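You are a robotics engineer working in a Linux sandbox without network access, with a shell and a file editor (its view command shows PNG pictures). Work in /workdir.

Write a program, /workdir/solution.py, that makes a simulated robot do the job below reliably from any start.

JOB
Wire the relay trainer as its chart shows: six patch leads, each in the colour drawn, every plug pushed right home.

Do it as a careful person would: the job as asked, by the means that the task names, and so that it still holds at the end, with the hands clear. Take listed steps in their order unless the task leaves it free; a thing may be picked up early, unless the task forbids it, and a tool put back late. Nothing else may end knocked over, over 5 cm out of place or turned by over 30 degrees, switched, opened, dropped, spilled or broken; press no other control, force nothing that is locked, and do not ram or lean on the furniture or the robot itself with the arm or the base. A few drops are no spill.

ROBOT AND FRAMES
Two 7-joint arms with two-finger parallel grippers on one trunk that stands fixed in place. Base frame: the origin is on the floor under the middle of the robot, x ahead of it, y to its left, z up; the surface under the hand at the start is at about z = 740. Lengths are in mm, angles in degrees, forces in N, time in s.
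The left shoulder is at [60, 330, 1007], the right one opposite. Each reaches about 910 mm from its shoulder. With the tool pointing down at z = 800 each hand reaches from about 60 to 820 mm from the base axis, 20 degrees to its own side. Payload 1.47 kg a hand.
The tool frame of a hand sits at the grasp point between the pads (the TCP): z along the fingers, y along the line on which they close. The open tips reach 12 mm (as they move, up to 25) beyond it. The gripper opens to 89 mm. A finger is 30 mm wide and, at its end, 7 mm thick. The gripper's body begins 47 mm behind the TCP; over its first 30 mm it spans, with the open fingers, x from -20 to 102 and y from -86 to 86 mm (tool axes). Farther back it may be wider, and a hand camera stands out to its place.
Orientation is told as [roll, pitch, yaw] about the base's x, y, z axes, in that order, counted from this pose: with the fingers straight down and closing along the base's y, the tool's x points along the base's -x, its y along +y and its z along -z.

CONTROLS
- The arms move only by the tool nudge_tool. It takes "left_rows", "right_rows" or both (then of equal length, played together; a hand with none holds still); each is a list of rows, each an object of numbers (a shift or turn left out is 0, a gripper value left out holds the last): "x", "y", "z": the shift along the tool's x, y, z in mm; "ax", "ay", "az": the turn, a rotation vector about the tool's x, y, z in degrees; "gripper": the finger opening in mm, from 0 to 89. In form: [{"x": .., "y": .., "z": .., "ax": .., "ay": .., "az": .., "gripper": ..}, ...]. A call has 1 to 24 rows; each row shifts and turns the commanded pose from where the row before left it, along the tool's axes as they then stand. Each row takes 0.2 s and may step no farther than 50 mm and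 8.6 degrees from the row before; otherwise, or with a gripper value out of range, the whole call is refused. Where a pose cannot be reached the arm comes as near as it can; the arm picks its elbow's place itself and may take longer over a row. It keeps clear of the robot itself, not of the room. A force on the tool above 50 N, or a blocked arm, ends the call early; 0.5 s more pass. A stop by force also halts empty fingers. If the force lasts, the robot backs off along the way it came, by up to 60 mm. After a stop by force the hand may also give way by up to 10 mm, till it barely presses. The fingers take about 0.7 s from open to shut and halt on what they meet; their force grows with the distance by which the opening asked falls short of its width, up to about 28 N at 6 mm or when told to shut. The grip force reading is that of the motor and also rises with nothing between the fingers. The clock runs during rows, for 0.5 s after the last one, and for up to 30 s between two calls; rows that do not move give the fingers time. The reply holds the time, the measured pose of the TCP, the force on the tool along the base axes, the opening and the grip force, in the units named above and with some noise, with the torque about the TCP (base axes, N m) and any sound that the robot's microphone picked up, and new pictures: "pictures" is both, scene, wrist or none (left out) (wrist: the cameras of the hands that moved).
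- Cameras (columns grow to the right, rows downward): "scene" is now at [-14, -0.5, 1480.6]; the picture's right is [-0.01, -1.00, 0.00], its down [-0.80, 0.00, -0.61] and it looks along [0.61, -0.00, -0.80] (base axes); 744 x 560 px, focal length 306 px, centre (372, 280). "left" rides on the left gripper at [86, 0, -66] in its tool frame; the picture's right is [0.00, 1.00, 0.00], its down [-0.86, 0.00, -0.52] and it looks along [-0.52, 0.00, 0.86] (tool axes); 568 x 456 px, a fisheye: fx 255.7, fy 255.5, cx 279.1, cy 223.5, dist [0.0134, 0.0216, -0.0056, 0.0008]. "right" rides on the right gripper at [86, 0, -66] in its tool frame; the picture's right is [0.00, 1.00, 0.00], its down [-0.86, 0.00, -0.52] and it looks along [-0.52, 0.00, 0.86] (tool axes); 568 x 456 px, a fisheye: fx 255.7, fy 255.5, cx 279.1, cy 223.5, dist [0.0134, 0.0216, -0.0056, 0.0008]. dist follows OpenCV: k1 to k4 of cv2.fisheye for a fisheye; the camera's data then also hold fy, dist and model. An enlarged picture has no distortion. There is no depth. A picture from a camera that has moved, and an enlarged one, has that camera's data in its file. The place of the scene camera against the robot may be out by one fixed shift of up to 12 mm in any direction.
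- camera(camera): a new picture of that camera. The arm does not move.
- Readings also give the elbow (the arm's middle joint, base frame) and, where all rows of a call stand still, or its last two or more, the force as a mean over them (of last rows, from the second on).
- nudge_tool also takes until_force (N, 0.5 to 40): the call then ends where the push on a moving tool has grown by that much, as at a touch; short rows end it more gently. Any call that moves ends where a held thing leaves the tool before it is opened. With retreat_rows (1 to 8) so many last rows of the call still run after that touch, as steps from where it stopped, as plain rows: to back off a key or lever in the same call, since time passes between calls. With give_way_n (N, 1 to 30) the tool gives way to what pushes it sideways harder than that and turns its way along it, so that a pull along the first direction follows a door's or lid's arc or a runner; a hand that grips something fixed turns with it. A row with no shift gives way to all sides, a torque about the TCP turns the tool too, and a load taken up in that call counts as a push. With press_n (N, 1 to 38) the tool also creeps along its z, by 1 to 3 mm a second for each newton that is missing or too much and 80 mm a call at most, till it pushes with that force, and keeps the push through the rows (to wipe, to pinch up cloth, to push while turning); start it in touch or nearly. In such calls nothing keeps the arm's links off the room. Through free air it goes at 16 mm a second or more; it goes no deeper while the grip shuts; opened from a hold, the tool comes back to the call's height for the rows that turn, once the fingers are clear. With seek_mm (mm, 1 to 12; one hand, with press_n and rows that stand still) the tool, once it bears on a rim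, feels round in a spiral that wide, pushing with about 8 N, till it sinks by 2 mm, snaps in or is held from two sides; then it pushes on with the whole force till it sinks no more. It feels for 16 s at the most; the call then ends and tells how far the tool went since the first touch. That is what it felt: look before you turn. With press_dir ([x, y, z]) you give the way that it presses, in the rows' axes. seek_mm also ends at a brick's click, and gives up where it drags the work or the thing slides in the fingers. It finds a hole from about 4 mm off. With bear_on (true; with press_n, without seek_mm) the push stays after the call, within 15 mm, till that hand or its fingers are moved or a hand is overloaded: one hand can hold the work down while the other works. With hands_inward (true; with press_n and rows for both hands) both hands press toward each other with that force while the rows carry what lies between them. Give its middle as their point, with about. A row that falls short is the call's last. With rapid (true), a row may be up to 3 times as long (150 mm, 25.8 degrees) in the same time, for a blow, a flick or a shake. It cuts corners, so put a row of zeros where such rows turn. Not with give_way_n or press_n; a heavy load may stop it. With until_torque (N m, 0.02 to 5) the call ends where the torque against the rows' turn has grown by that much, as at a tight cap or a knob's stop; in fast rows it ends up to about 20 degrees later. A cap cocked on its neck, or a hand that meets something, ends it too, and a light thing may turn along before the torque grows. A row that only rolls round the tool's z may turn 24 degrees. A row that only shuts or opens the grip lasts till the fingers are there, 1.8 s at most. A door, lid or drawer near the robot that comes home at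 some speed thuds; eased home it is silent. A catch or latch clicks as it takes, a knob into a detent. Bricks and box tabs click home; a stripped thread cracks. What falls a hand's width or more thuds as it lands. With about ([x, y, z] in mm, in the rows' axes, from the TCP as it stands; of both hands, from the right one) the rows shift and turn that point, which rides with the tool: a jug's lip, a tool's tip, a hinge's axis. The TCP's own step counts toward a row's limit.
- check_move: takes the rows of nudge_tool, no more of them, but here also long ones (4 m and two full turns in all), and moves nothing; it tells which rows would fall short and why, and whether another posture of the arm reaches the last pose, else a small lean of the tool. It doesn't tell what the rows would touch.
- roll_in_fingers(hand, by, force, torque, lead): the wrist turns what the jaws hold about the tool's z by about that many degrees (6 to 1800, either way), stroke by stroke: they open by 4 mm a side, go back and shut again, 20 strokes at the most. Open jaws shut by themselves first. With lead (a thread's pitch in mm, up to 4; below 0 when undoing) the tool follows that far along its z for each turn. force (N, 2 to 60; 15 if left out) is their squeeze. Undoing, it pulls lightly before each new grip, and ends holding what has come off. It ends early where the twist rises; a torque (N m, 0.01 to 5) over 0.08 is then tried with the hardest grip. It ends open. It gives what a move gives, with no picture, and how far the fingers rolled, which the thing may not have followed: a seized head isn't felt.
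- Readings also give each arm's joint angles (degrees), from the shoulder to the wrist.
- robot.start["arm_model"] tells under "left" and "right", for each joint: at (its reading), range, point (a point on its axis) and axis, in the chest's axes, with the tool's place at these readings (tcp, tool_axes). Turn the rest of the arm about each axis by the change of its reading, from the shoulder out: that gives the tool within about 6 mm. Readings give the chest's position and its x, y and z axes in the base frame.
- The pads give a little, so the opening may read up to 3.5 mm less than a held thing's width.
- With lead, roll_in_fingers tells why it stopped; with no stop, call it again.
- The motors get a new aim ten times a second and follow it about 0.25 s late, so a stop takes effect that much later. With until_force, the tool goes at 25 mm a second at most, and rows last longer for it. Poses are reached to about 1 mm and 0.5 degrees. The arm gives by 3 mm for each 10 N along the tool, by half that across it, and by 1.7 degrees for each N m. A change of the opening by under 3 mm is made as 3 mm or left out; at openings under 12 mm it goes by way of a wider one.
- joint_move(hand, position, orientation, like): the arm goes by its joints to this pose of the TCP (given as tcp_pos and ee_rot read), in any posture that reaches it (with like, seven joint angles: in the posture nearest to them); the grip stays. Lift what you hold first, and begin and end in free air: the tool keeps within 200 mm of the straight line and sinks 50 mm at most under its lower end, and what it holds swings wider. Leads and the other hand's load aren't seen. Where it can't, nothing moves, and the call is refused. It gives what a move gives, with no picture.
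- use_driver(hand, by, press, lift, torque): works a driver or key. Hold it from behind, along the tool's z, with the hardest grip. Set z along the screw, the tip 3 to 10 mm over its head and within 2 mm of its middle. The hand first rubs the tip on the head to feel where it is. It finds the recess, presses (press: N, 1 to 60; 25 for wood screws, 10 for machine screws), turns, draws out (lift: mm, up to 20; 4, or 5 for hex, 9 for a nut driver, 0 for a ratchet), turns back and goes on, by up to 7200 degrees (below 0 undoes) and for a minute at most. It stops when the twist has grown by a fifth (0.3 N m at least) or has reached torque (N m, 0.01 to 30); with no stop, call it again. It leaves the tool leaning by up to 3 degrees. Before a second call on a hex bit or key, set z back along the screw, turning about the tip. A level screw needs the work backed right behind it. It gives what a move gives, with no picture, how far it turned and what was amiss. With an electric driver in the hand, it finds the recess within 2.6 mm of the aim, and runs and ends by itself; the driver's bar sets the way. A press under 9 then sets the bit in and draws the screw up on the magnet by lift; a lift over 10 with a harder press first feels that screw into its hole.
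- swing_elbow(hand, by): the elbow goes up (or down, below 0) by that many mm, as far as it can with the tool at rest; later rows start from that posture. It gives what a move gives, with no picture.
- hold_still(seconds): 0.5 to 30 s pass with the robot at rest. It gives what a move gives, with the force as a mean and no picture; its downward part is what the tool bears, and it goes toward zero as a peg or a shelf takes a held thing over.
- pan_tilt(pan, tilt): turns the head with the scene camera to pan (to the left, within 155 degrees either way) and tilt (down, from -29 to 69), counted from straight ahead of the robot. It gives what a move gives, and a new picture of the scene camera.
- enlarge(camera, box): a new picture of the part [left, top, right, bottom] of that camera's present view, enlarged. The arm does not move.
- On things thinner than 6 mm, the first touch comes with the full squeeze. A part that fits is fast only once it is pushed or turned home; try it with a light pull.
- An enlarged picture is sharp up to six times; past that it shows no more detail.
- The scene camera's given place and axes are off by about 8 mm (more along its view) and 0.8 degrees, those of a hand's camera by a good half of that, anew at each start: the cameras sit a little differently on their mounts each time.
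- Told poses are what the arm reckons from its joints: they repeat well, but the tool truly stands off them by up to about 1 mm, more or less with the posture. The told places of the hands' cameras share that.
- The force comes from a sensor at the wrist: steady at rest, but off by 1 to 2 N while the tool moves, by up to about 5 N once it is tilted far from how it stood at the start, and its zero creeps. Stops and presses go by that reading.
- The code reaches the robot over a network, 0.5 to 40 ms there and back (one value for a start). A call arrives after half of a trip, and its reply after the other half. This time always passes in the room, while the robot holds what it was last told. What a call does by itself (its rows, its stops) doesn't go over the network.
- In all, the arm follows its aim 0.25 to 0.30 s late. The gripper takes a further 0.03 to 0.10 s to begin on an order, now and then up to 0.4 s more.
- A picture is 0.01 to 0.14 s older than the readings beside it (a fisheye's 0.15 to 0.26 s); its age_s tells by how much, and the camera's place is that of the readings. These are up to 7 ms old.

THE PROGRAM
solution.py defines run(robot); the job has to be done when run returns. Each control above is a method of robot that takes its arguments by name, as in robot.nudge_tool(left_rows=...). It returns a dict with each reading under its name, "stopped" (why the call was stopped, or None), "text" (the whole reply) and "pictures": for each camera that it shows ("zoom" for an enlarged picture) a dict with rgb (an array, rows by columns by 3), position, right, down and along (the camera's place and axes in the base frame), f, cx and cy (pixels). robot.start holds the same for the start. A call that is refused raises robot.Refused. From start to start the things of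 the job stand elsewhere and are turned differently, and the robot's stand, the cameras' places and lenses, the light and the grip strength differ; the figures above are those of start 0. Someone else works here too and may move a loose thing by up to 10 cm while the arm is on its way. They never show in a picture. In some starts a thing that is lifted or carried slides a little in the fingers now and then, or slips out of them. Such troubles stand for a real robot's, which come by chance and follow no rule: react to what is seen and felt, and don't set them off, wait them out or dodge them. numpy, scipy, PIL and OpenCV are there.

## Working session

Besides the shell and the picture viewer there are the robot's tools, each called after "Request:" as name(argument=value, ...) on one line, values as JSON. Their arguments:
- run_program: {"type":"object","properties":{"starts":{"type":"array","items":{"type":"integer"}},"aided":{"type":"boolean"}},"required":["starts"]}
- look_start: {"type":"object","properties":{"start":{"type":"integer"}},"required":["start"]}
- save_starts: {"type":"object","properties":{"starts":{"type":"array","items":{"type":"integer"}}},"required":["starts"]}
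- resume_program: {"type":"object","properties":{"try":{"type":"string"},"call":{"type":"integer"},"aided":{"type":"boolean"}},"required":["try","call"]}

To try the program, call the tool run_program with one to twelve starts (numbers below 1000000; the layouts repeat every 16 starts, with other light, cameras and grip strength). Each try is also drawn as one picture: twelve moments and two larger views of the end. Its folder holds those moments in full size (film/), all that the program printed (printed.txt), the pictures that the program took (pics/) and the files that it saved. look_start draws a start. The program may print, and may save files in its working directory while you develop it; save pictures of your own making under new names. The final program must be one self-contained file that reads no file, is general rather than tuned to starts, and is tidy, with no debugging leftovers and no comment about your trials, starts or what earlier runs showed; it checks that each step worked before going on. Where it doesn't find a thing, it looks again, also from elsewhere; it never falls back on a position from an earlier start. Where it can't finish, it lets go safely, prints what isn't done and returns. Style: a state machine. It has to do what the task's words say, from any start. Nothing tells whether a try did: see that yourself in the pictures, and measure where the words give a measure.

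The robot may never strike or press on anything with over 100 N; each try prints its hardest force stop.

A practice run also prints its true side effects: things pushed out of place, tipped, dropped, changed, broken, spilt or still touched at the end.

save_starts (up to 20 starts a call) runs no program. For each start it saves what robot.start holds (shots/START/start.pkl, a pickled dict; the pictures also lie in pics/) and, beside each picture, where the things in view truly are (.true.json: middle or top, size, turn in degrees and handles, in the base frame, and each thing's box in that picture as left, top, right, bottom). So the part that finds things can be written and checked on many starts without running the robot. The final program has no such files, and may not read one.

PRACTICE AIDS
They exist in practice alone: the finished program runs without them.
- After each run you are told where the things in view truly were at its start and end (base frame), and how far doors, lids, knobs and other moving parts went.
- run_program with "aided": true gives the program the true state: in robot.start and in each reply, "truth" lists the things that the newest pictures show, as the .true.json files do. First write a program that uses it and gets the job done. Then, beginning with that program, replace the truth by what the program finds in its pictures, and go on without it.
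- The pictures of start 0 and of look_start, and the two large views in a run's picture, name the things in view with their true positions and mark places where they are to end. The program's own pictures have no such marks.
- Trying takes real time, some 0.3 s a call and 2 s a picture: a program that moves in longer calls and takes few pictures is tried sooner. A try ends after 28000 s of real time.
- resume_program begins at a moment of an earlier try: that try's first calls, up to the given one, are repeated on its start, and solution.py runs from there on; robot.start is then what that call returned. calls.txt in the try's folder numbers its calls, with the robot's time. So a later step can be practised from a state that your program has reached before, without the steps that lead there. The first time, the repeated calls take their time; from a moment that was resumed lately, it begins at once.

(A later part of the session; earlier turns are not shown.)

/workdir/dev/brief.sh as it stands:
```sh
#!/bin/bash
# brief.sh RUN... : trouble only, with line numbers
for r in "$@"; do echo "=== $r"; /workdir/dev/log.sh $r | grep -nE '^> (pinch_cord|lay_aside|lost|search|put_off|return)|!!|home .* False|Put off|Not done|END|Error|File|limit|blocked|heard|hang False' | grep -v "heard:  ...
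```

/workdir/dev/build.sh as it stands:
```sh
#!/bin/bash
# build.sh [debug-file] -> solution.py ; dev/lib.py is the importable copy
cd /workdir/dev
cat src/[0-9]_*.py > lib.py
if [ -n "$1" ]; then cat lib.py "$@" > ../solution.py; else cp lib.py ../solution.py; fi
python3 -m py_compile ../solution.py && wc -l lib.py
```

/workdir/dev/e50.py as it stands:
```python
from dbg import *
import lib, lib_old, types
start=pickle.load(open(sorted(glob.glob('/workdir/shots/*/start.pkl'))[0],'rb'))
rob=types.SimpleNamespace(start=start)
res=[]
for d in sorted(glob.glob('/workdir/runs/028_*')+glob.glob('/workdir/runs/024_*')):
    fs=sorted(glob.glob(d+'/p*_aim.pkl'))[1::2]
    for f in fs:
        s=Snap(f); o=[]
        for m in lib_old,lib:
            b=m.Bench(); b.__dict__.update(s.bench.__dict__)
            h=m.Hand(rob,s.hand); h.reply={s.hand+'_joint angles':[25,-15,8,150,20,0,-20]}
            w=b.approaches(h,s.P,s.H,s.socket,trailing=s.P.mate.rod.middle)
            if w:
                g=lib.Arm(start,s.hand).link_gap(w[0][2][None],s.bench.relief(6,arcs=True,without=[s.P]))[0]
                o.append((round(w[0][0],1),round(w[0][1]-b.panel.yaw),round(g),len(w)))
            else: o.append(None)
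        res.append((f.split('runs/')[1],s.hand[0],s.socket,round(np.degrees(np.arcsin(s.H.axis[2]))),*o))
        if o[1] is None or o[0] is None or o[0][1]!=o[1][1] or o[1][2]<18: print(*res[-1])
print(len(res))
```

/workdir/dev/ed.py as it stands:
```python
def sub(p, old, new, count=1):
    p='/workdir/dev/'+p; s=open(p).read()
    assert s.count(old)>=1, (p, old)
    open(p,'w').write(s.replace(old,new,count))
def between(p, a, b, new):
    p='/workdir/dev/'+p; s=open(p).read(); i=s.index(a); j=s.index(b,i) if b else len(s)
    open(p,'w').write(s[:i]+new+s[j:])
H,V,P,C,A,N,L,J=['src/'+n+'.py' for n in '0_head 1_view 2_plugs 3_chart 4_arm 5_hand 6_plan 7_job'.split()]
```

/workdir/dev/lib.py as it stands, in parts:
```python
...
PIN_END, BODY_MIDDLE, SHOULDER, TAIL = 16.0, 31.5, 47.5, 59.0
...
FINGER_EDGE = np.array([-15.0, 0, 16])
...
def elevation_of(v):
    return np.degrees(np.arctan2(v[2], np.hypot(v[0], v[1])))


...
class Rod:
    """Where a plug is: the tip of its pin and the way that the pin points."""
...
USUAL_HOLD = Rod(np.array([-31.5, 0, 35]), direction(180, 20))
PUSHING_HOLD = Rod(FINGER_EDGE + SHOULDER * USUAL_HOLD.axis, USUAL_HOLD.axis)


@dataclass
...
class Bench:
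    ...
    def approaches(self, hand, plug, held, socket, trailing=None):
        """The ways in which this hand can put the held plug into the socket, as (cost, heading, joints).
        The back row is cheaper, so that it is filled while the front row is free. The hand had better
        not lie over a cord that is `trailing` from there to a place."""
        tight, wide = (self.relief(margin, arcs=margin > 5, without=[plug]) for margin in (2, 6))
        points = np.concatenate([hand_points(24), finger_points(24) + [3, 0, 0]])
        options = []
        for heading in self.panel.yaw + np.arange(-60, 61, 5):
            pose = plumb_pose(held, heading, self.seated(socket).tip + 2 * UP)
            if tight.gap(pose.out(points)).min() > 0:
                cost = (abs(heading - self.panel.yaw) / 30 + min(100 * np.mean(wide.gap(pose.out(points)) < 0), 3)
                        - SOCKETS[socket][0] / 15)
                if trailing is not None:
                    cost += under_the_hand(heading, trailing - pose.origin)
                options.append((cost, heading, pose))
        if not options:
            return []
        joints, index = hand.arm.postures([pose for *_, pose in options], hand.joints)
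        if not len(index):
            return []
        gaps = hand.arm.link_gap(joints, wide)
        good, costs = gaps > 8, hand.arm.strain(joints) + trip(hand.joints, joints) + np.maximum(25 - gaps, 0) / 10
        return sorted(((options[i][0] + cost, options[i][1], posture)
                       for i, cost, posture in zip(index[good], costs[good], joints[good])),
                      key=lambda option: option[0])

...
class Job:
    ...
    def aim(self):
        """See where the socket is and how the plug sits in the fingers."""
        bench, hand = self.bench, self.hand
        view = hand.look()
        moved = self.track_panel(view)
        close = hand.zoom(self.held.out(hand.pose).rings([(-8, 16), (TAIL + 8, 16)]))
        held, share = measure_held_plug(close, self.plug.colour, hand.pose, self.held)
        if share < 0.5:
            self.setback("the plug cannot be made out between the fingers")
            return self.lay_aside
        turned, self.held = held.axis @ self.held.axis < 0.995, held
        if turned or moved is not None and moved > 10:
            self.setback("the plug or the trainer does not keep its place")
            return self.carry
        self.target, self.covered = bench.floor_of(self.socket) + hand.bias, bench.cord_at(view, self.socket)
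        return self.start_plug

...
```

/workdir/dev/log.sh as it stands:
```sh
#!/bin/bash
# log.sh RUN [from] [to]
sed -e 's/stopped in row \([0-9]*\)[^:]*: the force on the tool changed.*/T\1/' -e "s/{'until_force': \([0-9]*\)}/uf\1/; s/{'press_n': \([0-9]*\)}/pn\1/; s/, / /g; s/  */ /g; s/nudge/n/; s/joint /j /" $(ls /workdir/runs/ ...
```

```bash
cd /workdir/dev; python3 - <<'E'
from ed import *
sub(L,"np.maximum(25 - gaps, 0) / 10","np.maximum(20 - gaps, 0) / 10")
sub(J,'''        if turned or moved is not None''','''        if elevation_of(held.axis) < LEAST_LEAN:
            return self.lay_aside
        if turned or moved is not None''')
sub(L,'''PUSHING_HOLD = Rod(FINGER_EDGE + SHOULDER * USUAL_HOLD.axis, USUAL_HOLD.axis)
''','''PUSHING_HOLD = Rod(FINGER_EDGE + SHOULDER * USUAL_HOLD.axis, USUAL_HOLD.axis)
LEAST_LEAN = 14.5  # of a held plug towards the fingertips; with less, the wrist would come too near the table
''')
E
./build.sh debug.py; awk 'length>120' lib.py; python3 e50.py | grep -v "X1 [0-9] " ; cat drop.py | head -40; rm lib_old.py
```

```text
2111 lib.py
024_start65/p318_aim.pkl r X1 13 (np.float64(4.4), -15, -3, 18) (np.float64(6.3), 60, 51, 14)
028_start76/p157_aim.pkl r 11 13 (np.float64(2.3), 10, -6, 16) (np.float64(4.9), -5, 19, 10)
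028_start80/p323_aim.pkl r X1 10 (np.float64(4.7), 45, -27, 16) (np.float64(5.3), 55, 30, 11)
299

# ---- practice only: let the plug fall now and then, to exercise the recovery
_rng = np.random.default_rng()
_move = Hand.move
_count = dict(n=0, at=sorted(_rng.choice(70, 2, replace=False).tolist()))
def _dropping(self, control, **k):
    r = _move(self, control, **k); R = self.robot; j = R.job
    if j.held and self is j.hand and R.state in ('pinch_plug', 'hoist', 'carry') and j.holding() and not _count.get('busy'):
        _count['n'] += 1
        if _count['n'] - 1 in _count['at']:
            _count['busy'] = True; print('  !! DROP in', R.state, j.plug.colour, j.socket, 'mate', j.plug.mate.socket, self.pose.origin)
            self.grip(30, wait=2); self.grip(0, wait=2); _count['busy'] = False
    return r
Hand.move = _dropping
```

Request:
run_program(starts=[88,89,90,91,92,93,94,95,96,97,98,99])

```text
start 88: the program ran to its end; ended at 995 s after 556 calls; force stops 0; side effects: none; picture: runs/029_start88/film.png
truly, at the start (base frame, mm): red patch lead middle [595.0, 397.0, 743.0]; red plug middle [516.0, 301.0, 746.0], turned -20.0 degrees; red plug middle [560.0, 279.0, 747.0], turned -171.0 degrees; red patch lead middle [672.0, -375.0, 743.0]; red plug middle [626.0, -260.0, 746.0], turned 159.0 degrees; red plug middle [673.0, -251.0, 746.0], turned 29.0 degrees; yellow patch lead middle [630.0, 387.0, 743.0]; yellow plug middle [603.0, 271.0, 746.0], turned 6.0 degrees; yellow plug middle [654.0, 262.0, 746.0], turned 2.0 degrees; yellow patch lead middle [751.0, -401.0, 743.0]; yellow plug middle [740.0, -278.0, 746.0], turned 153.0 degrees; yellow plug middle [787.0, -283.0, 746.0], turned 21.0 degrees; blue patch lead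 middle [744.0, 406.0, 743.0]; blue plug middle [727.0, 284.0, 746.0], turned 31.0 degrees; blue plug middle [774.0, 287.0, 746.0], turned 118.0 degrees; blue patch lead middle [545.0, -354.0, 743.0]
truly, at the end (base frame, mm): red patch lead middle [641.0, 67.0, 830.0]; red plug middle [600.0, 164.0, 799.0], turned 161.0 degrees; red plug middle [598.0, 59.0, 799.0], turned 180.0 degrees; red patch lead middle [668.0, 45.0, 845.0]; red plug middle [596.0, -42.0, 799.0], turned 15.0 degrees; red plug middle [599.0, 119.0, 799.0], turned -3.0 degrees; yellow patch lead middle [603.0, -15.0, 826.0]; yellow plug middle [596.0, 2.0, 799.0], turned -28.0 degrees; yellow plug middle [536.0, 60.0, 799.0], turned -155.0 degrees; yellow patch lead middle [604.0, -147.0, 809.0]; yellow plug middle [594.0, -138.0, 799.0], turned -2.0 degrees; yellow plug middle [533.0, -84.0, 799.0], turned -168.0 degrees; blue patch lead middle [571.0, 108.0, 829.0]; blue plug middle [534.0, 3.0, 799.0], turned 180.0 degrees; blue plug middle [537.0, 165.0, 799.0], turned 30.0 degrees; blue patch lead middle [537.0, -30.0, 838.0]
home 12 setbacks 1 []

start 89: the program ran to its end; ended at 985 s after 555 calls; force stops 0; side effects: none; picture: runs/029_start89/film.png
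truly, at the start (base frame, mm): red patch lead middle [549.0, 305.0, 743.0]; red plug middle [559.0, 182.0, 746.0], turned 55.0 degrees; red plug middle [605.0, 196.0, 746.0], turned 51.0 degrees; red patch lead middle [703.0, -448.0, 743.0]; red plug middle [678.0, -335.0, 746.0], turned 179.0 degrees; red plug middle [725.0, -320.0, 746.0], turned -179.0 degrees; yellow patch lead middle [741.0, 315.0, 743.0]; yellow plug middle [678.0, 208.0, 746.0], turned 123.0 degrees; yellow plug middle [723.0, 192.0, 746.0], turned 80.0 degrees; yellow patch lead middle [855.0, -420.0, 743.0]; yellow plug middle [784.0, -320.0, 746.0], turned -171.0 degrees; yellow plug middle [828.0, -301.0, 746.0], turned 52.0 degrees; blue patch lead middle [855.0, 291.0, 743.0]; blue plug middle [826.0, 171.0, 746.0], turned 26.0 degrees; blue plug middle [874.0, 169.0, 746.0], turned 113.0 degrees; blue patch lead middle [643.0, -476.0, 743.0]
truly, at the end (base frame, mm): red patch lead middle [687.0, -27.0, 829.0]; red plug middle [636.0, 66.0, 799.0], turned 173.0 degrees; red plug middle [646.0, -38.0, 799.0], turned 179.0 degrees; red patch lead middle [712.0, -41.0, 858.0]; red plug middle [641.0, 21.0, 799.0], turned -149.0 degrees; red plug middle [656.0, -139.0, 799.0], turned 7.0 degrees; yellow patch lead middle [637.0, -130.0, 825.0]; yellow plug middle [652.0, -95.0, 799.0], turned 156.0 degrees; yellow plug middle [585.0, -44.0, 799.0], turned -162.0 degrees; yellow patch lead middle [682.0, -201.0, 830.0]; yellow plug middle [665.0, -234.0, 799.0], turned 4.0 degrees; yellow plug middle [598.0, -188.0, 799.0], turned -170.0 degrees; blue patch lead middle [601.0, -32.0, 826.0]; blue plug middle [575.0, 60.0, 799.0], turned 175.0 degrees; blue plug middle [590.0, -101.0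, 799.0], turned -154.0 degrees; blue patch lead middle [589.0, -129.0, 831.0]
home 12 setbacks 1 []

start 90: the program ran to its end; ended at 971 s after 552 calls; force stops 0; side effects: none; picture: runs/029_start90/film.png
truly, at the start (base frame, mm): red patch lead middle [428.0, 263.0, 743.0]; red plug middle [413.0, 141.0, 746.0], turned 44.0 degrees; red plug middle [461.0, 144.0, 746.0], turned 39.0 degrees; red patch lead middle [652.0, -411.0, 743.0]; red plug middle [627.0, -290.0, 746.0], turned 145.0 degrees; red plug middle [675.0, -290.0, 746.0], turned 23.0 degrees; yellow patch lead middle [705.0, 318.0, 743.0]; yellow plug middle [631.0, 219.0, 746.0], turned 118.0 degrees; yellow plug middle [675.0, 199.0, 746.0], turned 74.0 degrees; yellow patch lead middle [787.0, -397.0, 743.0]; yellow plug middle [727.0, -290.0, 746.0], turned -177.0 degrees; yellow plug middle [773.0, -275.0, 746.0], turned 45.0 degrees; blue patch lead middle [804.0, 311.0, 743.0]; blue plug middle [766.0, 194.0, 746.0], turned 21.0 degrees; blue plug middle [814.0, 188.0, 746.0], turned 108.0 degrees; blue patch lead middle [472.0, -402.0, 743.0]
truly, at the end (base frame, mm): red patch lead middle [684.0, 61.0, 842.0]; red plug middle [612.0, -5.0, 799.0], turned -155.0 degrees; red plug middle [620.0, 100.0, 799.0], turned -14.0 degrees; red patch lead middle [679.0, -33.0, 837.0]; red plug middle [604.0, -105.0, 799.0], turned 17.0 degrees; red plug middle [616.0, 55.0, 799.0], turned -34.0 degrees; yellow patch lead middle [604.0, -89.0, 826.0]; yellow plug middle [607.0, -62.0, 799.0], turned 144.0 degrees; yellow plug middle [550.0, 0.0, 799.0], turned -158.0 degrees; yellow patch lead middle [578.0, -118.0, 842.0]; yellow plug middle [596.0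, -201.0, 799.0], turned 13.0 degrees; yellow plug middle [538.0, -144.0, 799.0], turned 11.0 degrees; blue patch lead middle [620.0, 15.0, 856.0]; blue plug middle [558.0, 105.0, 799.0], turned -178.0 degrees; blue plug middle [545.0, -57.0, 799.0], turned 167.0 degrees; blue patch lead middle [538.0, -85.0, 822.0]
home 12 setbacks 0 []

start 91: the program ran to its end; ended at 939 s after 534 calls; force stops 0; side effects: none; picture: runs/029_start91/film.png
truly, at the start (base frame, mm): red patch lead middle [621.0, 227.0, 743.0]; red plug middle [560.0, 120.0, 746.0], turned 21.0 degrees; red plug middle [606.0, 105.0, 746.0], turned 17.0 degrees; red patch lead middle [721.0, -507.0, 743.0]; red plug middle [697.0, -385.0, 746.0], turned 144.0 degrees; red plug middle [745.0, -386.0, 746.0], turned 22.0 degrees; yellow patch lead middle [725.0, 232.0, 744.0]; yellow plug middle [666.0, 122.0, 746.0], turned 156.0 degrees; yellow plug middle [708.0, 112.0, 746.0], turned 162.0 degrees; yellow patch lead middle [823.0, -500.0, 743.0]; yellow plug middle [802.0, -378.0, 746.0], turned 164.0 degrees; yellow plug middle [850.0, -379.0, 746.0], turned 26.0 degrees; blue patch lead middle [786.0, 220.0, 743.0]; blue plug middle [753.0, 101.0, 746.0], turned -2.0 degrees; blue plug middle [802.0, 97.0, 746.0], turned 92.0 degrees; blue patch lead middle [551.0, -498.0, 743.0]
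truly, at the end (base frame, mm): red patch lead middle [707.0, -32.0, 838.0]; red plug middle [641.0, -99.0, 799.0], turned 168.0 degrees; red plug middle [634.0, 6.0, 799.0], turned -12.0 degrees; red patch lead middle [711.0, -107.0, 840.0]; red plug middle [648.0, -200.0, 799.0], turned 20.0 degrees; red plug middle [637.0, -39.0, 799.0], turned 19.0 degrees; yellow patch lead middle [627.0, -191.0, 826.0]; yellow plug middle [645.0, -156.0, 799.0], turned 141.0 degrees; yellow plug middle [579.0, -103.0, 799.0], turned -154.0 degrees; yellow patch lead middle [664.0, -216.0, 851.0]; yellow plug middle [655.0, -295.0, 799.0], turned 7.0 degrees; yellow plug middle [589.0, -248.0, 799.0], turned 25.0 degrees; blue patch lead middle [639.0, -60.0, 853.0]; blue plug middle [583.0, -160.0, 799.0], turned -163.0 degrees; blue plug middle [572.0, 1.0, 799.0], turned -7.0 degrees; blue patch lead middle [638.0, -170.0, 852.0]
home 12 setbacks 0 []

start 92: the program ran to its end; ended at 955 s after 544 calls; force stops 0; side effects: none; picture: runs/029_start92/film.png
truly, at the start (base frame, mm): red patch lead middle [526.0, 399.0, 743.0]; red plug middle [538.0, 276.0, 746.0], turned 57.0 degrees; red plug middle [584.0, 290.0, 746.0], turned 52.0 degrees; red patch lead middle [628.0, -378.0, 743.0]; red plug middle [632.0, -255.0, 746.0], turned 131.0 degrees; red plug middle [679.0, -266.0, 746.0], turned 9.0 degrees; yellow patch lead middle [653.0, 388.0, 743.0]; yellow plug middle [645.0, 264.0, 746.0], turned 150.0 degrees; yellow plug middle [693.0, 271.0, 746.0], turned 106.0 degrees; yellow patch lead middle [743.0, -383.0, 743.0]; yellow plug middle [727.0, -261.0, 746.0], turned 162.0 degrees; yellow plug middle [774.0, -264.0, 746.0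], turned 24.0 degrees; blue patch lead middle [814.0, 357.0, 743.0]; blue plug middle [767.0, 243.0, 746.0], turned 17.0 degrees; blue plug middle [814.0, 233.0, 746.0], turned 104.0 degrees; blue patch lead middle [512.0, -380.0, 743.0]
truly, at the end (base frame, mm): red patch lead middle [632.0, 73.0, 830.0]; red plug middle [585.0, 165.0, 799.0], turned 171.0 degrees; red plug middle [589.0, 60.0, 799.0], turned -177.0 degrees; red patch lead middle [659.0, 50.0, 842.0]; red plug middle [593.0, -41.0, 799.0], turned 24.0 degrees; red plug middle [587.0, 120.0, 799.0], turned 22.0 degrees; yellow patch lead middle [594.0, -24.0, 825.0]; yellow plug middle [591.0, 3.0, 799.0], turned 156.0 degrees; yellow plug middle [527.0, 58.0, 799.0], turned -150.0 degrees; yellow patch lead middle [596.0, -81.0, 834.0]; yellow plug middle [597.0, -137.0, 799.0], turned 21.0 degrees; yellow plug middle [533.0, -87.0, 799.0], turned -46.0 degrees; blue patch lead middle [594.0, 80.0, 862.0]; blue plug middle [523.0, 163.0, 799.0], turned -171.0 degrees; blue plug middle [529.0, 1.0, 799.0], turned 156.0 degrees; blue patch lead middle [581.0, -10.0, 864.0]
home 12 setbacks 0 []

start 93: the program ran to its end; ended at 954 s after 541 calls; force stops 0; side effects: none; picture: runs/029_start93/film.png
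truly, at the start (base frame, mm): red patch lead middle [627.0, 360.0, 743.0]; red plug middle [586.0, 243.0, 746.0], turned 31.0 degrees; red plug middle [634.0, 237.0, 746.0], turned 27.0 degrees; red patch lead middle [727.0, -454.0, 743.0]; red plug middle [677.0, -334.0, 746.0], turned 180.0 degrees; red plug middle [722.0, -339.0, 747.0], turned -53.0 degrees; yellow patch lead middle [719.0, 331.0, 743.0]; yellow plug middle [694.0, 210.0, 746.0], turned 173.0 degrees; yellow plug middle [740.0, 210.0, 747.0], turned -177.0 degrees; yellow patch lead middle [779.0, -417.0, 743.0]; yellow plug middle [771.0, -295.0, 746.0], turned 165.0 degrees; yellow plug middle [819.0, -300.0, 746.0], turned 168.0 degrees; blue patch lead middle [771.0, 347.0, 743.0]; blue plug middle [782.0, 227.0, 746.0], turned 23.0 degrees; blue plug middle [829.0, 236.0, 746.0], turned 16.0 degrees; blue patch lead middle [589.0, -418.0, 743.0]
truly, at the end (base frame, mm): red patch lead middle [674.0, 16.0, 828.0]; red plug middle [620.0, 108.0, 799.0], turned 170.0 degrees; red plug middle [633.0, 4.0, 799.0], turned 178.0 degrees; red patch lead middle [705.0, -1.0, 846.0]; red plug middle [646.0, -96.0, 799.0], turned 8.0 degrees; red plug middle [626.0, 64.0, 799.0], turned 30.0 degrees; yellow patch lead middle [645.0, -80.0, 825.0]; yellow plug middle [640.0, -52.0, 799.0], turned 150.0 degrees; yellow plug middle [572.0, -4.0, 799.0], turned -145.0 degrees; yellow patch lead middle [653.0, -136.0, 834.0]; yellow plug middle [658.0, -191.0, 799.0], turned 19.0 degrees; yellow plug middle [590.0, -147.0, 799.0], turned -48.0 degrees; blue patch lead middle [637.0, 32.0, 860.0]; blue plug middle [559.0, 101.0, 799.0], turned -179.0 degrees; blue plug middle [579.0, -60.0, 799.0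], turned -111.0 degrees; blue patch lead middle [579.0, -89.0, 831.0]
home 12 setbacks 2 []

start 94: the program ran to its end; ended at 1320 s after 774 calls; force stops 0; side effects: patch blue1 b is still touched; patch blue1 is still touched; picture: runs/029_start94/film.png
truly, at the start (base frame, mm): red patch lead middle [574.0, 221.0, 743.0]; red plug middle [516.0, 112.0, 746.0], turned 23.0 degrees; red plug middle [562.0, 98.0, 746.0], turned 18.0 degrees; red patch lead middle [698.0, -549.0, 745.0]; red plug middle [637.0, -449.0, 746.0], turned -165.0 degrees; red plug middle [680.0, -422.0, 747.0], turned 13.0 degrees; yellow patch lead middle [662.0, 256.0, 743.0]; yellow plug middle [644.0, 134.0, 746.0], turned 146.0 degrees; yellow plug middle [692.0, 137.0, 746.0], turned 102.0 degrees; yellow patch lead middle [738.0, -552.0, 743.0]; yellow plug middle [746.0, -427.0, 746.0], turned 168.0 degrees; yellow plug middle [790.0, -444.0, 746.0], turned -7.0 degrees; blue patch lead middle [756.0, 241.0, 743.0]; blue plug middle [726.0, 122.0, 746.0], turned 25.0 degrees; blue plug middle [773.0, 119.0, 746.0], turned 112.0 degrees; blue patch lead middle [562.0, -507.0, 743.0]
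truly, at the end (base frame, mm): red patch lead middle [775.0, 272.0, 816.0]; red plug middle [748.0, 357.0, 799.0], turned 153.0 degrees; red plug middle [724.0, 255.0, 799.0], turned -179.0 degrees; red patch lead middle [772.0, 219.0, 827.0]; red plug middle [701.0, 157.0, 799.0], turned -6.0 degrees; red plug middle [738.0, 314.0, 799.0], turned -81.0 degrees; yellow patch lead middle [737.0, 305.0, 839.0]; yellow plug middle [712.0, 200.0, 799.0], turned 177.0 degrees; yellow plug middle [664.0, 270.0, 799.0], turned -9.0 degrees; yellow patch lead middle [712.0, 124.0, 830.0]; yellow plug middle [679.0, 63.0, 799.0], turned 5.0 degrees; yellow plug middle [631.0, 128.0, 799.0], turned -113.0 degrees; blue patch lead middle [683.0, 414.0, 767.0]; blue plug middle [796.0, 374.0, 793.0], turned -88.0 degrees; blue patch lead middle [427.0, 563.0, 868.0]; blue plug middle [365.0, 604.0, 981.0], turned -6.0 degrees
home 8 setbacks 38 ['Put off: a blue plug does not lie still.', 'Put off: a blue cord is caught.', 'Put off: the bore of socket -2 cannot be found.', 'Not done: the wiring cannot be checked.', 'Not done: the blue lead from -1 to A2.', 'Not done: the blue lead from -2 to X2.']

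start 95: the program ran to its end; ended at 964 s after 540 calls; force stops 0; side effects: none; picture: runs/029_start95/film.png
truly, at the start (base frame, mm): red patch lead middle [501.0, 362.0, 743.0]; red plug middle [521.0, 240.0, 746.0], turned 60.0 degrees; red plug middle [566.0, 257.0, 746.0], turned 55.0 degrees; red patch lead middle [637.0, -415.0, 743.0]; red plug middle [626.0, -292.0, 746.0], turned 138.0 degrees; red plug middle [674.0, -297.0, 746.0], turned 17.0 degrees; yellow patch lead middle [683.0, 358.0, 743.0]; yellow plug middle [643.0, 241.0, 746.0], turned 135.0 degrees; yellow plug middle [691.0, 234.0, 746.0], turned 91.0 degrees; yellow patch lead middle [737.0, -406.0, 743.0]; yellow plug middle [716.0, -285.0, 746.0], turned 164.0 degrees; yellow plug middle [764.0, -286.0, 746.0], turned 27.0 degrees; blue patch lead middle [777.0, 333.0, 743.0]; blue plug middle [759.0, 211.0, 746.0], turned 31.0 degrees; blue plug middle [807.0, 213.0, 746.0], turned 118.0 degrees; blue patch lead middle [545.0, -445.0, 743.0]
truly, at the end (base frame, mm): red patch lead middle [637.0, 3.0, 831.0]; red plug middle [600.0, 98.0, 799.0], turned 162.0 degrees; red plug middle [593.0, -6.0, 799.0], turned -175.0 degrees; red patch lead middle [661.0, -25.0, 847.0]; red plug middle [585.0, -107.0, 799.0], turned 10.0 degrees; red plug middle [597.0, 54.0, 799.0], turned 4.0 degrees; yellow patch lead middle [583.0, -92.0, 826.0]; yellow plug middle [589.0, -63.0, 799.0], turned 155.0 degrees; yellow plug middle [531.0, -2.0, 799.0], turned -158.0 degrees; yellow patch lead middle [588.0, -214.0, 811.0]; yellow plug middle [579.0, -203.0, 799.0], turned -6.0 degrees; yellow plug middle [521.0, -147.0, 799.0], turned -165.0 degrees; blue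 patch lead middle [569.0, 45.0, 827.0]; blue plug middle [527.0, -59.0, 799.0], turned -178.0 degrees; blue plug middle [538.0, 103.0, 799.0], turned 43.0 degrees; blue patch lead middle [579.0, -72.0, 853.0]
home 12 setbacks 0 []

start 96: the program ran to its end; ended at 953 s after 541 calls; force stops 0; side effects: none; picture: runs/029_start96/film.png
truly, at the start (base frame, mm): red patch lead middle [422.0, 284.0, 743.0]; red plug middle [436.0, 162.0, 746.0], turned 57.0 degrees; red plug middle [482.0, 176.0, 746.0], turned 52.0 degrees; red patch lead middle [643.0, -383.0, 743.0]; red plug middle [640.0, -260.0, 746.0], turned 134.0 degrees; red plug middle [688.0, -268.0, 746.0], turned 12.0 degrees; yellow patch lead middle [629.0, 383.0, 743.0]; yellow plug middle [599.0, 263.0, 746.0], turned 140.0 degrees; yellow plug middle [647.0, 261.0, 746.0], turned 96.0 degrees; yellow patch lead middle [791.0, -301.0, 743.0]; yellow plug middle [811.0, -180.0, 746.0], turned 144.0 degrees; yellow plug middle [856.0, -197.0, 746.0], turned 7.0 degrees; blue patch lead middle [754.0, 401.0, 743.0]; blue plug middle [722.0, 282.0, 746.0], turned 25.0 degrees; blue plug middle [770.0, 279.0, 746.0], turned 111.0 degrees; blue patch lead middle [471.0, -330.0, 743.0]
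truly, at the end (base frame, mm): red patch lead middle [692.0, 144.0, 844.0]; red plug middle [627.0, 71.0, 799.0], turned -140.0 degrees; red plug middle [625.0, 176.0, 799.0], turned -15.0 degrees; red patch lead middle [697.0, 64.0, 846.0]; red plug middle [630.0, -29.0, 799.0], turned 14.0 degrees; red plug middle [626.0, 131.0, 799.0], turned 17.0 degrees; yellow patch lead middle [626.0, -15.0, 826.0]; yellow plug middle [629.0, 14.0, 799.0], turned 159.0 degrees; yellow plug middle [565.0, 70.0, 799.0], turned -156.0 degrees; yellow patch lead middle [628.0, -71.0, 846.0]; yellow plug middle [632.0, -126.0, 799.0], turned 12.0 degrees; yellow plug middle [569.0, -75.0, 799.0], turned 1.0 degrees; blue patch lead middle [634.0, 92.0, 854.0]; blue plug middle [563.0, 175.0, 799.0], turned 180.0 degrees; blue plug middle [567.0, 13.0, 799.0], turned 175.0 degrees; blue patch lead middle [602.0, -1.0, 862.0]
home 12 setbacks 0 []

start 97: the program ran to its end; ended at 959 s after 548 calls; force stops 0; side effects: none; picture: runs/029_start97/film.png
truly, at the start (base frame, mm): red patch lead middle [517.0, 288.0, 743.0]; red plug middle [528.0, 165.0, 746.0], turned 56.0 degrees; red plug middle [574.0, 179.0, 746.0], turned 51.0 degrees; red patch lead middle [640.0, -442.0, 743.0]; red plug middle [614.0, -321.0, 746.0], turned 146.0 degrees; red plug middle [662.0, -320.0, 746.0], turned 24.0 degrees; yellow patch lead middle [679.0, 283.0, 743.0]; yellow plug middle [622.0, 174.0, 746.0], turned 126.0 degrees; yellow plug middle [668.0, 160.0, 746.0], turned 82.0 degrees; yellow patch lead middle [788.0, -456.0, 743.0]; yellow plug middle [717.0, -356.0, 746.0], turned -171.0 degrees; yellow plug middle [761.0, -336.0, 746.0], turned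 52.0 degrees; blue patch lead middle [800.0, 277.0, 743.0]; blue plug middle [726.0, 179.0, 746.0], turned 2.0 degrees; blue plug middle [769.0, 158.0, 746.0], turned 89.0 degrees; blue patch lead middle [469.0, -451.0, 743.0]
truly, at the end (base frame, mm): red patch lead middle [620.0, -20.0, 829.0]; red plug middle [576.0, 76.0, 799.0], turned 169.0 degrees; red plug middle [578.0, -29.0, 799.0], turned -170.0 degrees; red patch lead middle [649.0, -43.0, 840.0]; red plug middle [581.0, -130.0, 799.0], turned 8.0 degrees; red plug middle [577.0, 31.0, 799.0], turned -19.0 degrees; yellow patch lead middle [572.0, -118.0, 826.0]; yellow plug middle [580.0, -86.0, 799.0], turned 150.0 degrees; yellow plug middle [516.0, -31.0, 799.0], turned -151.0 degrees; yellow patch lead middle [597.0, -243.0, 820.0]; yellow plug middle [583.0, -226.0, 799.0], turned -28.0 degrees; yellow plug middle [520.0, -175.0, 799.0], turned -101.0 degrees; blue patch lead middle [585.0, -9.0, 856.0]; blue plug middle [514.0, 74.0, 799.0], turned -172.0 degrees; blue plug middle [518.0, -87.0, 799.0], turned 174.0 degrees; blue patch lead middle [508.0, -96.0, 868.0]
home 12 setbacks 0 []

start 98: the program ran to its end; ended at 946 s after 542 calls; force stops 0; side effects: none; picture: runs/029_start98/film.png
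truly, at the start (base frame, mm): red patch lead middle [455.0, 220.0, 743.0]; red plug middle [450.0, 97.0, 746.0], turned 48.0 degrees; red plug middle [498.0, 105.0, 746.0], turned 44.0 degrees; red patch lead middle [635.0, -444.0, 743.0]; red plug middle [630.0, -321.0, 746.0], turned 139.0 degrees; red plug middle [678.0, -328.0, 746.0], turned 10.0 degrees; yellow patch lead middle [654.0, 303.0, 744.0]; yellow plug middle [612.0, 185.0, 746.0], turned 172.0 degrees; yellow plug middle [661.0, 181.0, 746.0], turned -4.0 degrees; yellow patch lead middle [708.0, -462.0, 743.0]; yellow plug middle [718.0, -339.0, 746.0], turned 143.0 degrees; yellow plug middle [764.0, -352.0, 746.0], turned 12.0 degrees; blue patch lead middle [723.0, 322.0, 744.0]; blue plug middle [707.0, 200.0, 746.0], turned 177.0 degrees; blue plug middle [756.0, 203.0, 746.0], turned 5.0 degrees; blue patch lead middle [502.0, -475.0, 743.0]
truly, at the end (base frame, mm): red patch lead middle [676.0, 52.0, 833.0]; red plug middle [647.0, -41.0, 799.0], turned -157.0 degrees; red plug middle [653.0, 64.0, 799.0], turned -5.0 degrees; red patch lead middle [716.0, -56.0, 836.0]; red plug middle [642.0, -142.0, 799.0], turned 9.0 degrees; red plug middle [650.0, 19.0, 799.0], turned 23.0 degrees; yellow patch lead middle [625.0, -130.0, 826.0]; yellow plug middle [644.0, -98.0, 799.0], turned 141.0 degrees; yellow plug middle [585.0, -37.0, 799.0], turned -159.0 degrees; yellow patch lead middle [656.0, -158.0, 848.0]; yellow plug middle [637.0, -237.0, 799.0], turned 8.0 degrees; yellow plug middle [578.0, -182.0, 799.0], turned 23.0 degrees; blue patch lead middle [657.0, -14.0, 852.0]; blue plug middle [591.0, 67.0, 799.0], turned 170.0 degrees; blue plug middle [582.0, -94.0, 799.0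], turned -119.0 degrees; blue patch lead middle [633.0, -110.0, 862.0]
home 12 setbacks 1 []

start 99: the program ran to its end; ended at 949 s after 539 calls; force stops 0; side effects: none; picture: runs/029_start99/film.png
truly, at the start (base frame, mm): red patch lead middle [445.0, 242.0, 743.0]; red plug middle [410.0, 123.0, 746.0], turned 34.0 degrees; red plug middle [458.0, 119.0, 746.0], turned 30.0 degrees; red patch lead middle [679.0, -369.0, 743.0]; red plug middle [623.0, -259.0, 746.0], turned 46.0 degrees; red plug middle [669.0, -247.0, 746.0], turned 45.0 degrees; yellow patch lead middle [684.0, 385.0, 743.0]; yellow plug middle [643.0, 269.0, 746.0], turned 134.0 degrees; yellow plug middle [690.0, 262.0, 746.0], turned 91.0 degrees; yellow patch lead middle [743.0, -361.0, 744.0]; yellow plug middle [735.0, -253.0, 747.0], turned 166.0 degrees; yellow plug middle [776.0, -231.0, 747.0], turned 167.0 degrees; blue patch lead middle [787.0, 403.0, 743.0]; blue plug middle [771.0, 281.0, 746.0], turned 31.0 degrees; blue plug middle [819.0, 283.0, 746.0], turned 118.0 degrees; blue patch lead middle [562.0, -335.0, 743.0]
truly, at the end (base frame, mm): red patch lead middle [661.0, 125.0, 843.0]; red plug middle [597.0, 52.0, 799.0], turned -151.0 degrees; red plug middle [592.0, 157.0, 799.0], turned -15.0 degrees; red patch lead middle [668.0, 43.0, 844.0]; red plug middle [603.0, -48.0, 799.0], turned 19.0 degrees; red plug middle [594.0, 112.0, 799.0], turned 14.0 degrees; yellow patch lead middle [599.0, -34.0, 826.0]; yellow plug middle [600.0, -4.0, 799.0], turned 155.0 degrees; yellow plug middle [536.0, 49.0, 799.0], turned -150.0 degrees; yellow patch lead middle [636.0, -77.0, 848.0]; yellow plug middle [607.0, -144.0, 799.0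], turned 14.0 degrees; yellow plug middle [543.0, -95.0, 799.0], turned 20.0 degrees; blue patch lead middle [603.0, 66.0, 853.0]; blue plug middle [530.0, 154.0, 799.0], turned 178.0 degrees; blue plug middle [538.0, -8.0, 799.0], turned 171.0 degrees; blue patch lead middle [591.0, -19.0, 856.0]
home 12 setbacks 0 []
```

```bash
cd /workdir; dev/brief.sh 029_start{88,89,90,91,92,93,95,96,97,98,99}; W=110 dev/brief.sh 029_start94
```

```text
=== 029_start88
221: !! setback 0 a yellow plug does not lie still
631:END calls 556 sim 994.5 real 1759
=== 029_start89
320:> lay_aside ('yellow' 'X1' 'mid[ 783.4 -319.4 746.1] az114 el-0')
326: !! setback 0 a yellow plug cannot be taken well
630:END calls 555 sim 984.9 real 1776
=== 029_start90
625:END calls 552 sim 971.3 real 1775
=== 029_start91
254: #240 n l t411 [632.9 -150.7 835.2] F[-3.2 -2.4 -0.5] w6.0 pn38 stopped in row 6 (left hand): the arm was blocked; t
610:END calls 534 sim 938.5 real 1758
=== 029_start92
618:END calls 544 sim 954.8 real 1747
=== 029_start93
312: !! setback 0 a yellow plug does not lie still
409: !! setback 0 a blue plug does not lie still
617:END calls 541 sim 953.6 real 1751
=== 029_start95
614:END calls 540 sim 964.0 real 1728
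=== 029_start96
613:END calls 541 sim 953.4 real 1736
=== 029_start97
622:END calls 548 sim 958.9 real 1743
=== 029_start98
410: !! setback 0 a blue plug does not lie still
616:END calls 542 sim 945.6 real 1751
=== 029_start99
612:END calls 539 sim 948.8 real 1754
=== 029_start94
425: !! setback 0 a blue plug does not lie still
429: !! setback 1 a blue plug does not lie still
433: !! setback 2 a blue plug does not lie still
437: !! setback 3 a blue plug does not lie still
441: !! setback 4 a blue plug does not lie still
447: !! setback 5 a blue plug does not lie still
451: !! setback 6 a blue plug does not lie still
456: !! setback 7 a blue plug does not lie still
457:Put off: a blue plug does not lie still.
458:> put_off 
462: !! setback 0 a blue plug does not lie still
466: !! setback 1 a blue plug does not lie still
470: !! setback 2 a blue plug does not lie still
474: !! setback 3 a blue plug does not lie still
478: !! setback 4 a blue plug does not lie still
487: !! setback 5 a blue plug cannot be picked up
490:> pinch_cord ('blue' '-1' 'mid[792.1 402.6 746.1] az-64 el0')
495: !! setback 6 a blue plug cannot be got at
503:> lay_aside ('blue' '-1' 'mid[792.1 402.6 746.1] az-64 el0')
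508:Put off: a blue cord is caught.
509:> put_off 
543: !! setback 0 the bore of socket -2 cannot be found
554: !! setback 1 the bore of socket -2 cannot be found
555:> lay_aside ('blue' '-2' 'mid[ 494.1 -405.5 746.1] az112 el-0')
564: !! setback 2 a blue plug cannot be taken well
602: !! setback 3 the bore of socket -2 cannot be found
617: !! setback 4 the bore of socket -2 cannot be found
618:> lay_aside ('blue' '-2' 'mid[540.6 189. 750.1] az93 el-18')
626: !! setback 5 a blue plug cannot be taken well
661: !! setback 6 the bore of socket -2 cannot be found
673: !! setback 7 the bore of socket -2 cannot be found
674:Put off: the bore of socket -2 cannot be found.
675:> put_off 
716: !! setback 0 the bore of socket -2 cannot be found
727: !! setback 1 the bore of socket -2 cannot be found
728:> lay_aside ('blue' '-2' 'mid[ 349.8 -153.6 746.1] az-118 el-0')
737: !! setback 2 a blue plug cannot be taken well
775: !! setback 3 the bore of socket -2 cannot be found
785: !! setback 4 the bore of socket -2 cannot be found
786:> lay_aside ('blue' '-2' 'mid[538.4 189.7 750.1] az90 el-18')
794: !! setback 5 a blue plug cannot be taken well
829: !! setback 6 the bore of socket -2 cannot be found
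856: home -2 False bias [ 0.5 -1.2 0. ]
865: !! setback 0 the wiring cannot be checked
867: !! setback 1 the wiring cannot be checked
869: !! setback 2 the wiring cannot be checked
871: !! setback 3 the wiring cannot be checked
873: !! setback 4 the wiring cannot be checked
875: !! setback 5 the wiring cannot be checked
877: !! setback 6 the wiring cannot be checked
879: !! setback 7 the wiring cannot be checked
880:Not done: the wiring cannot be checked.
882:Not done: the blue lead from -1 to A2.
883:Not done: the blue lead from -2 to X2.
884:END calls 774 sim 1320.3 real 2327
```

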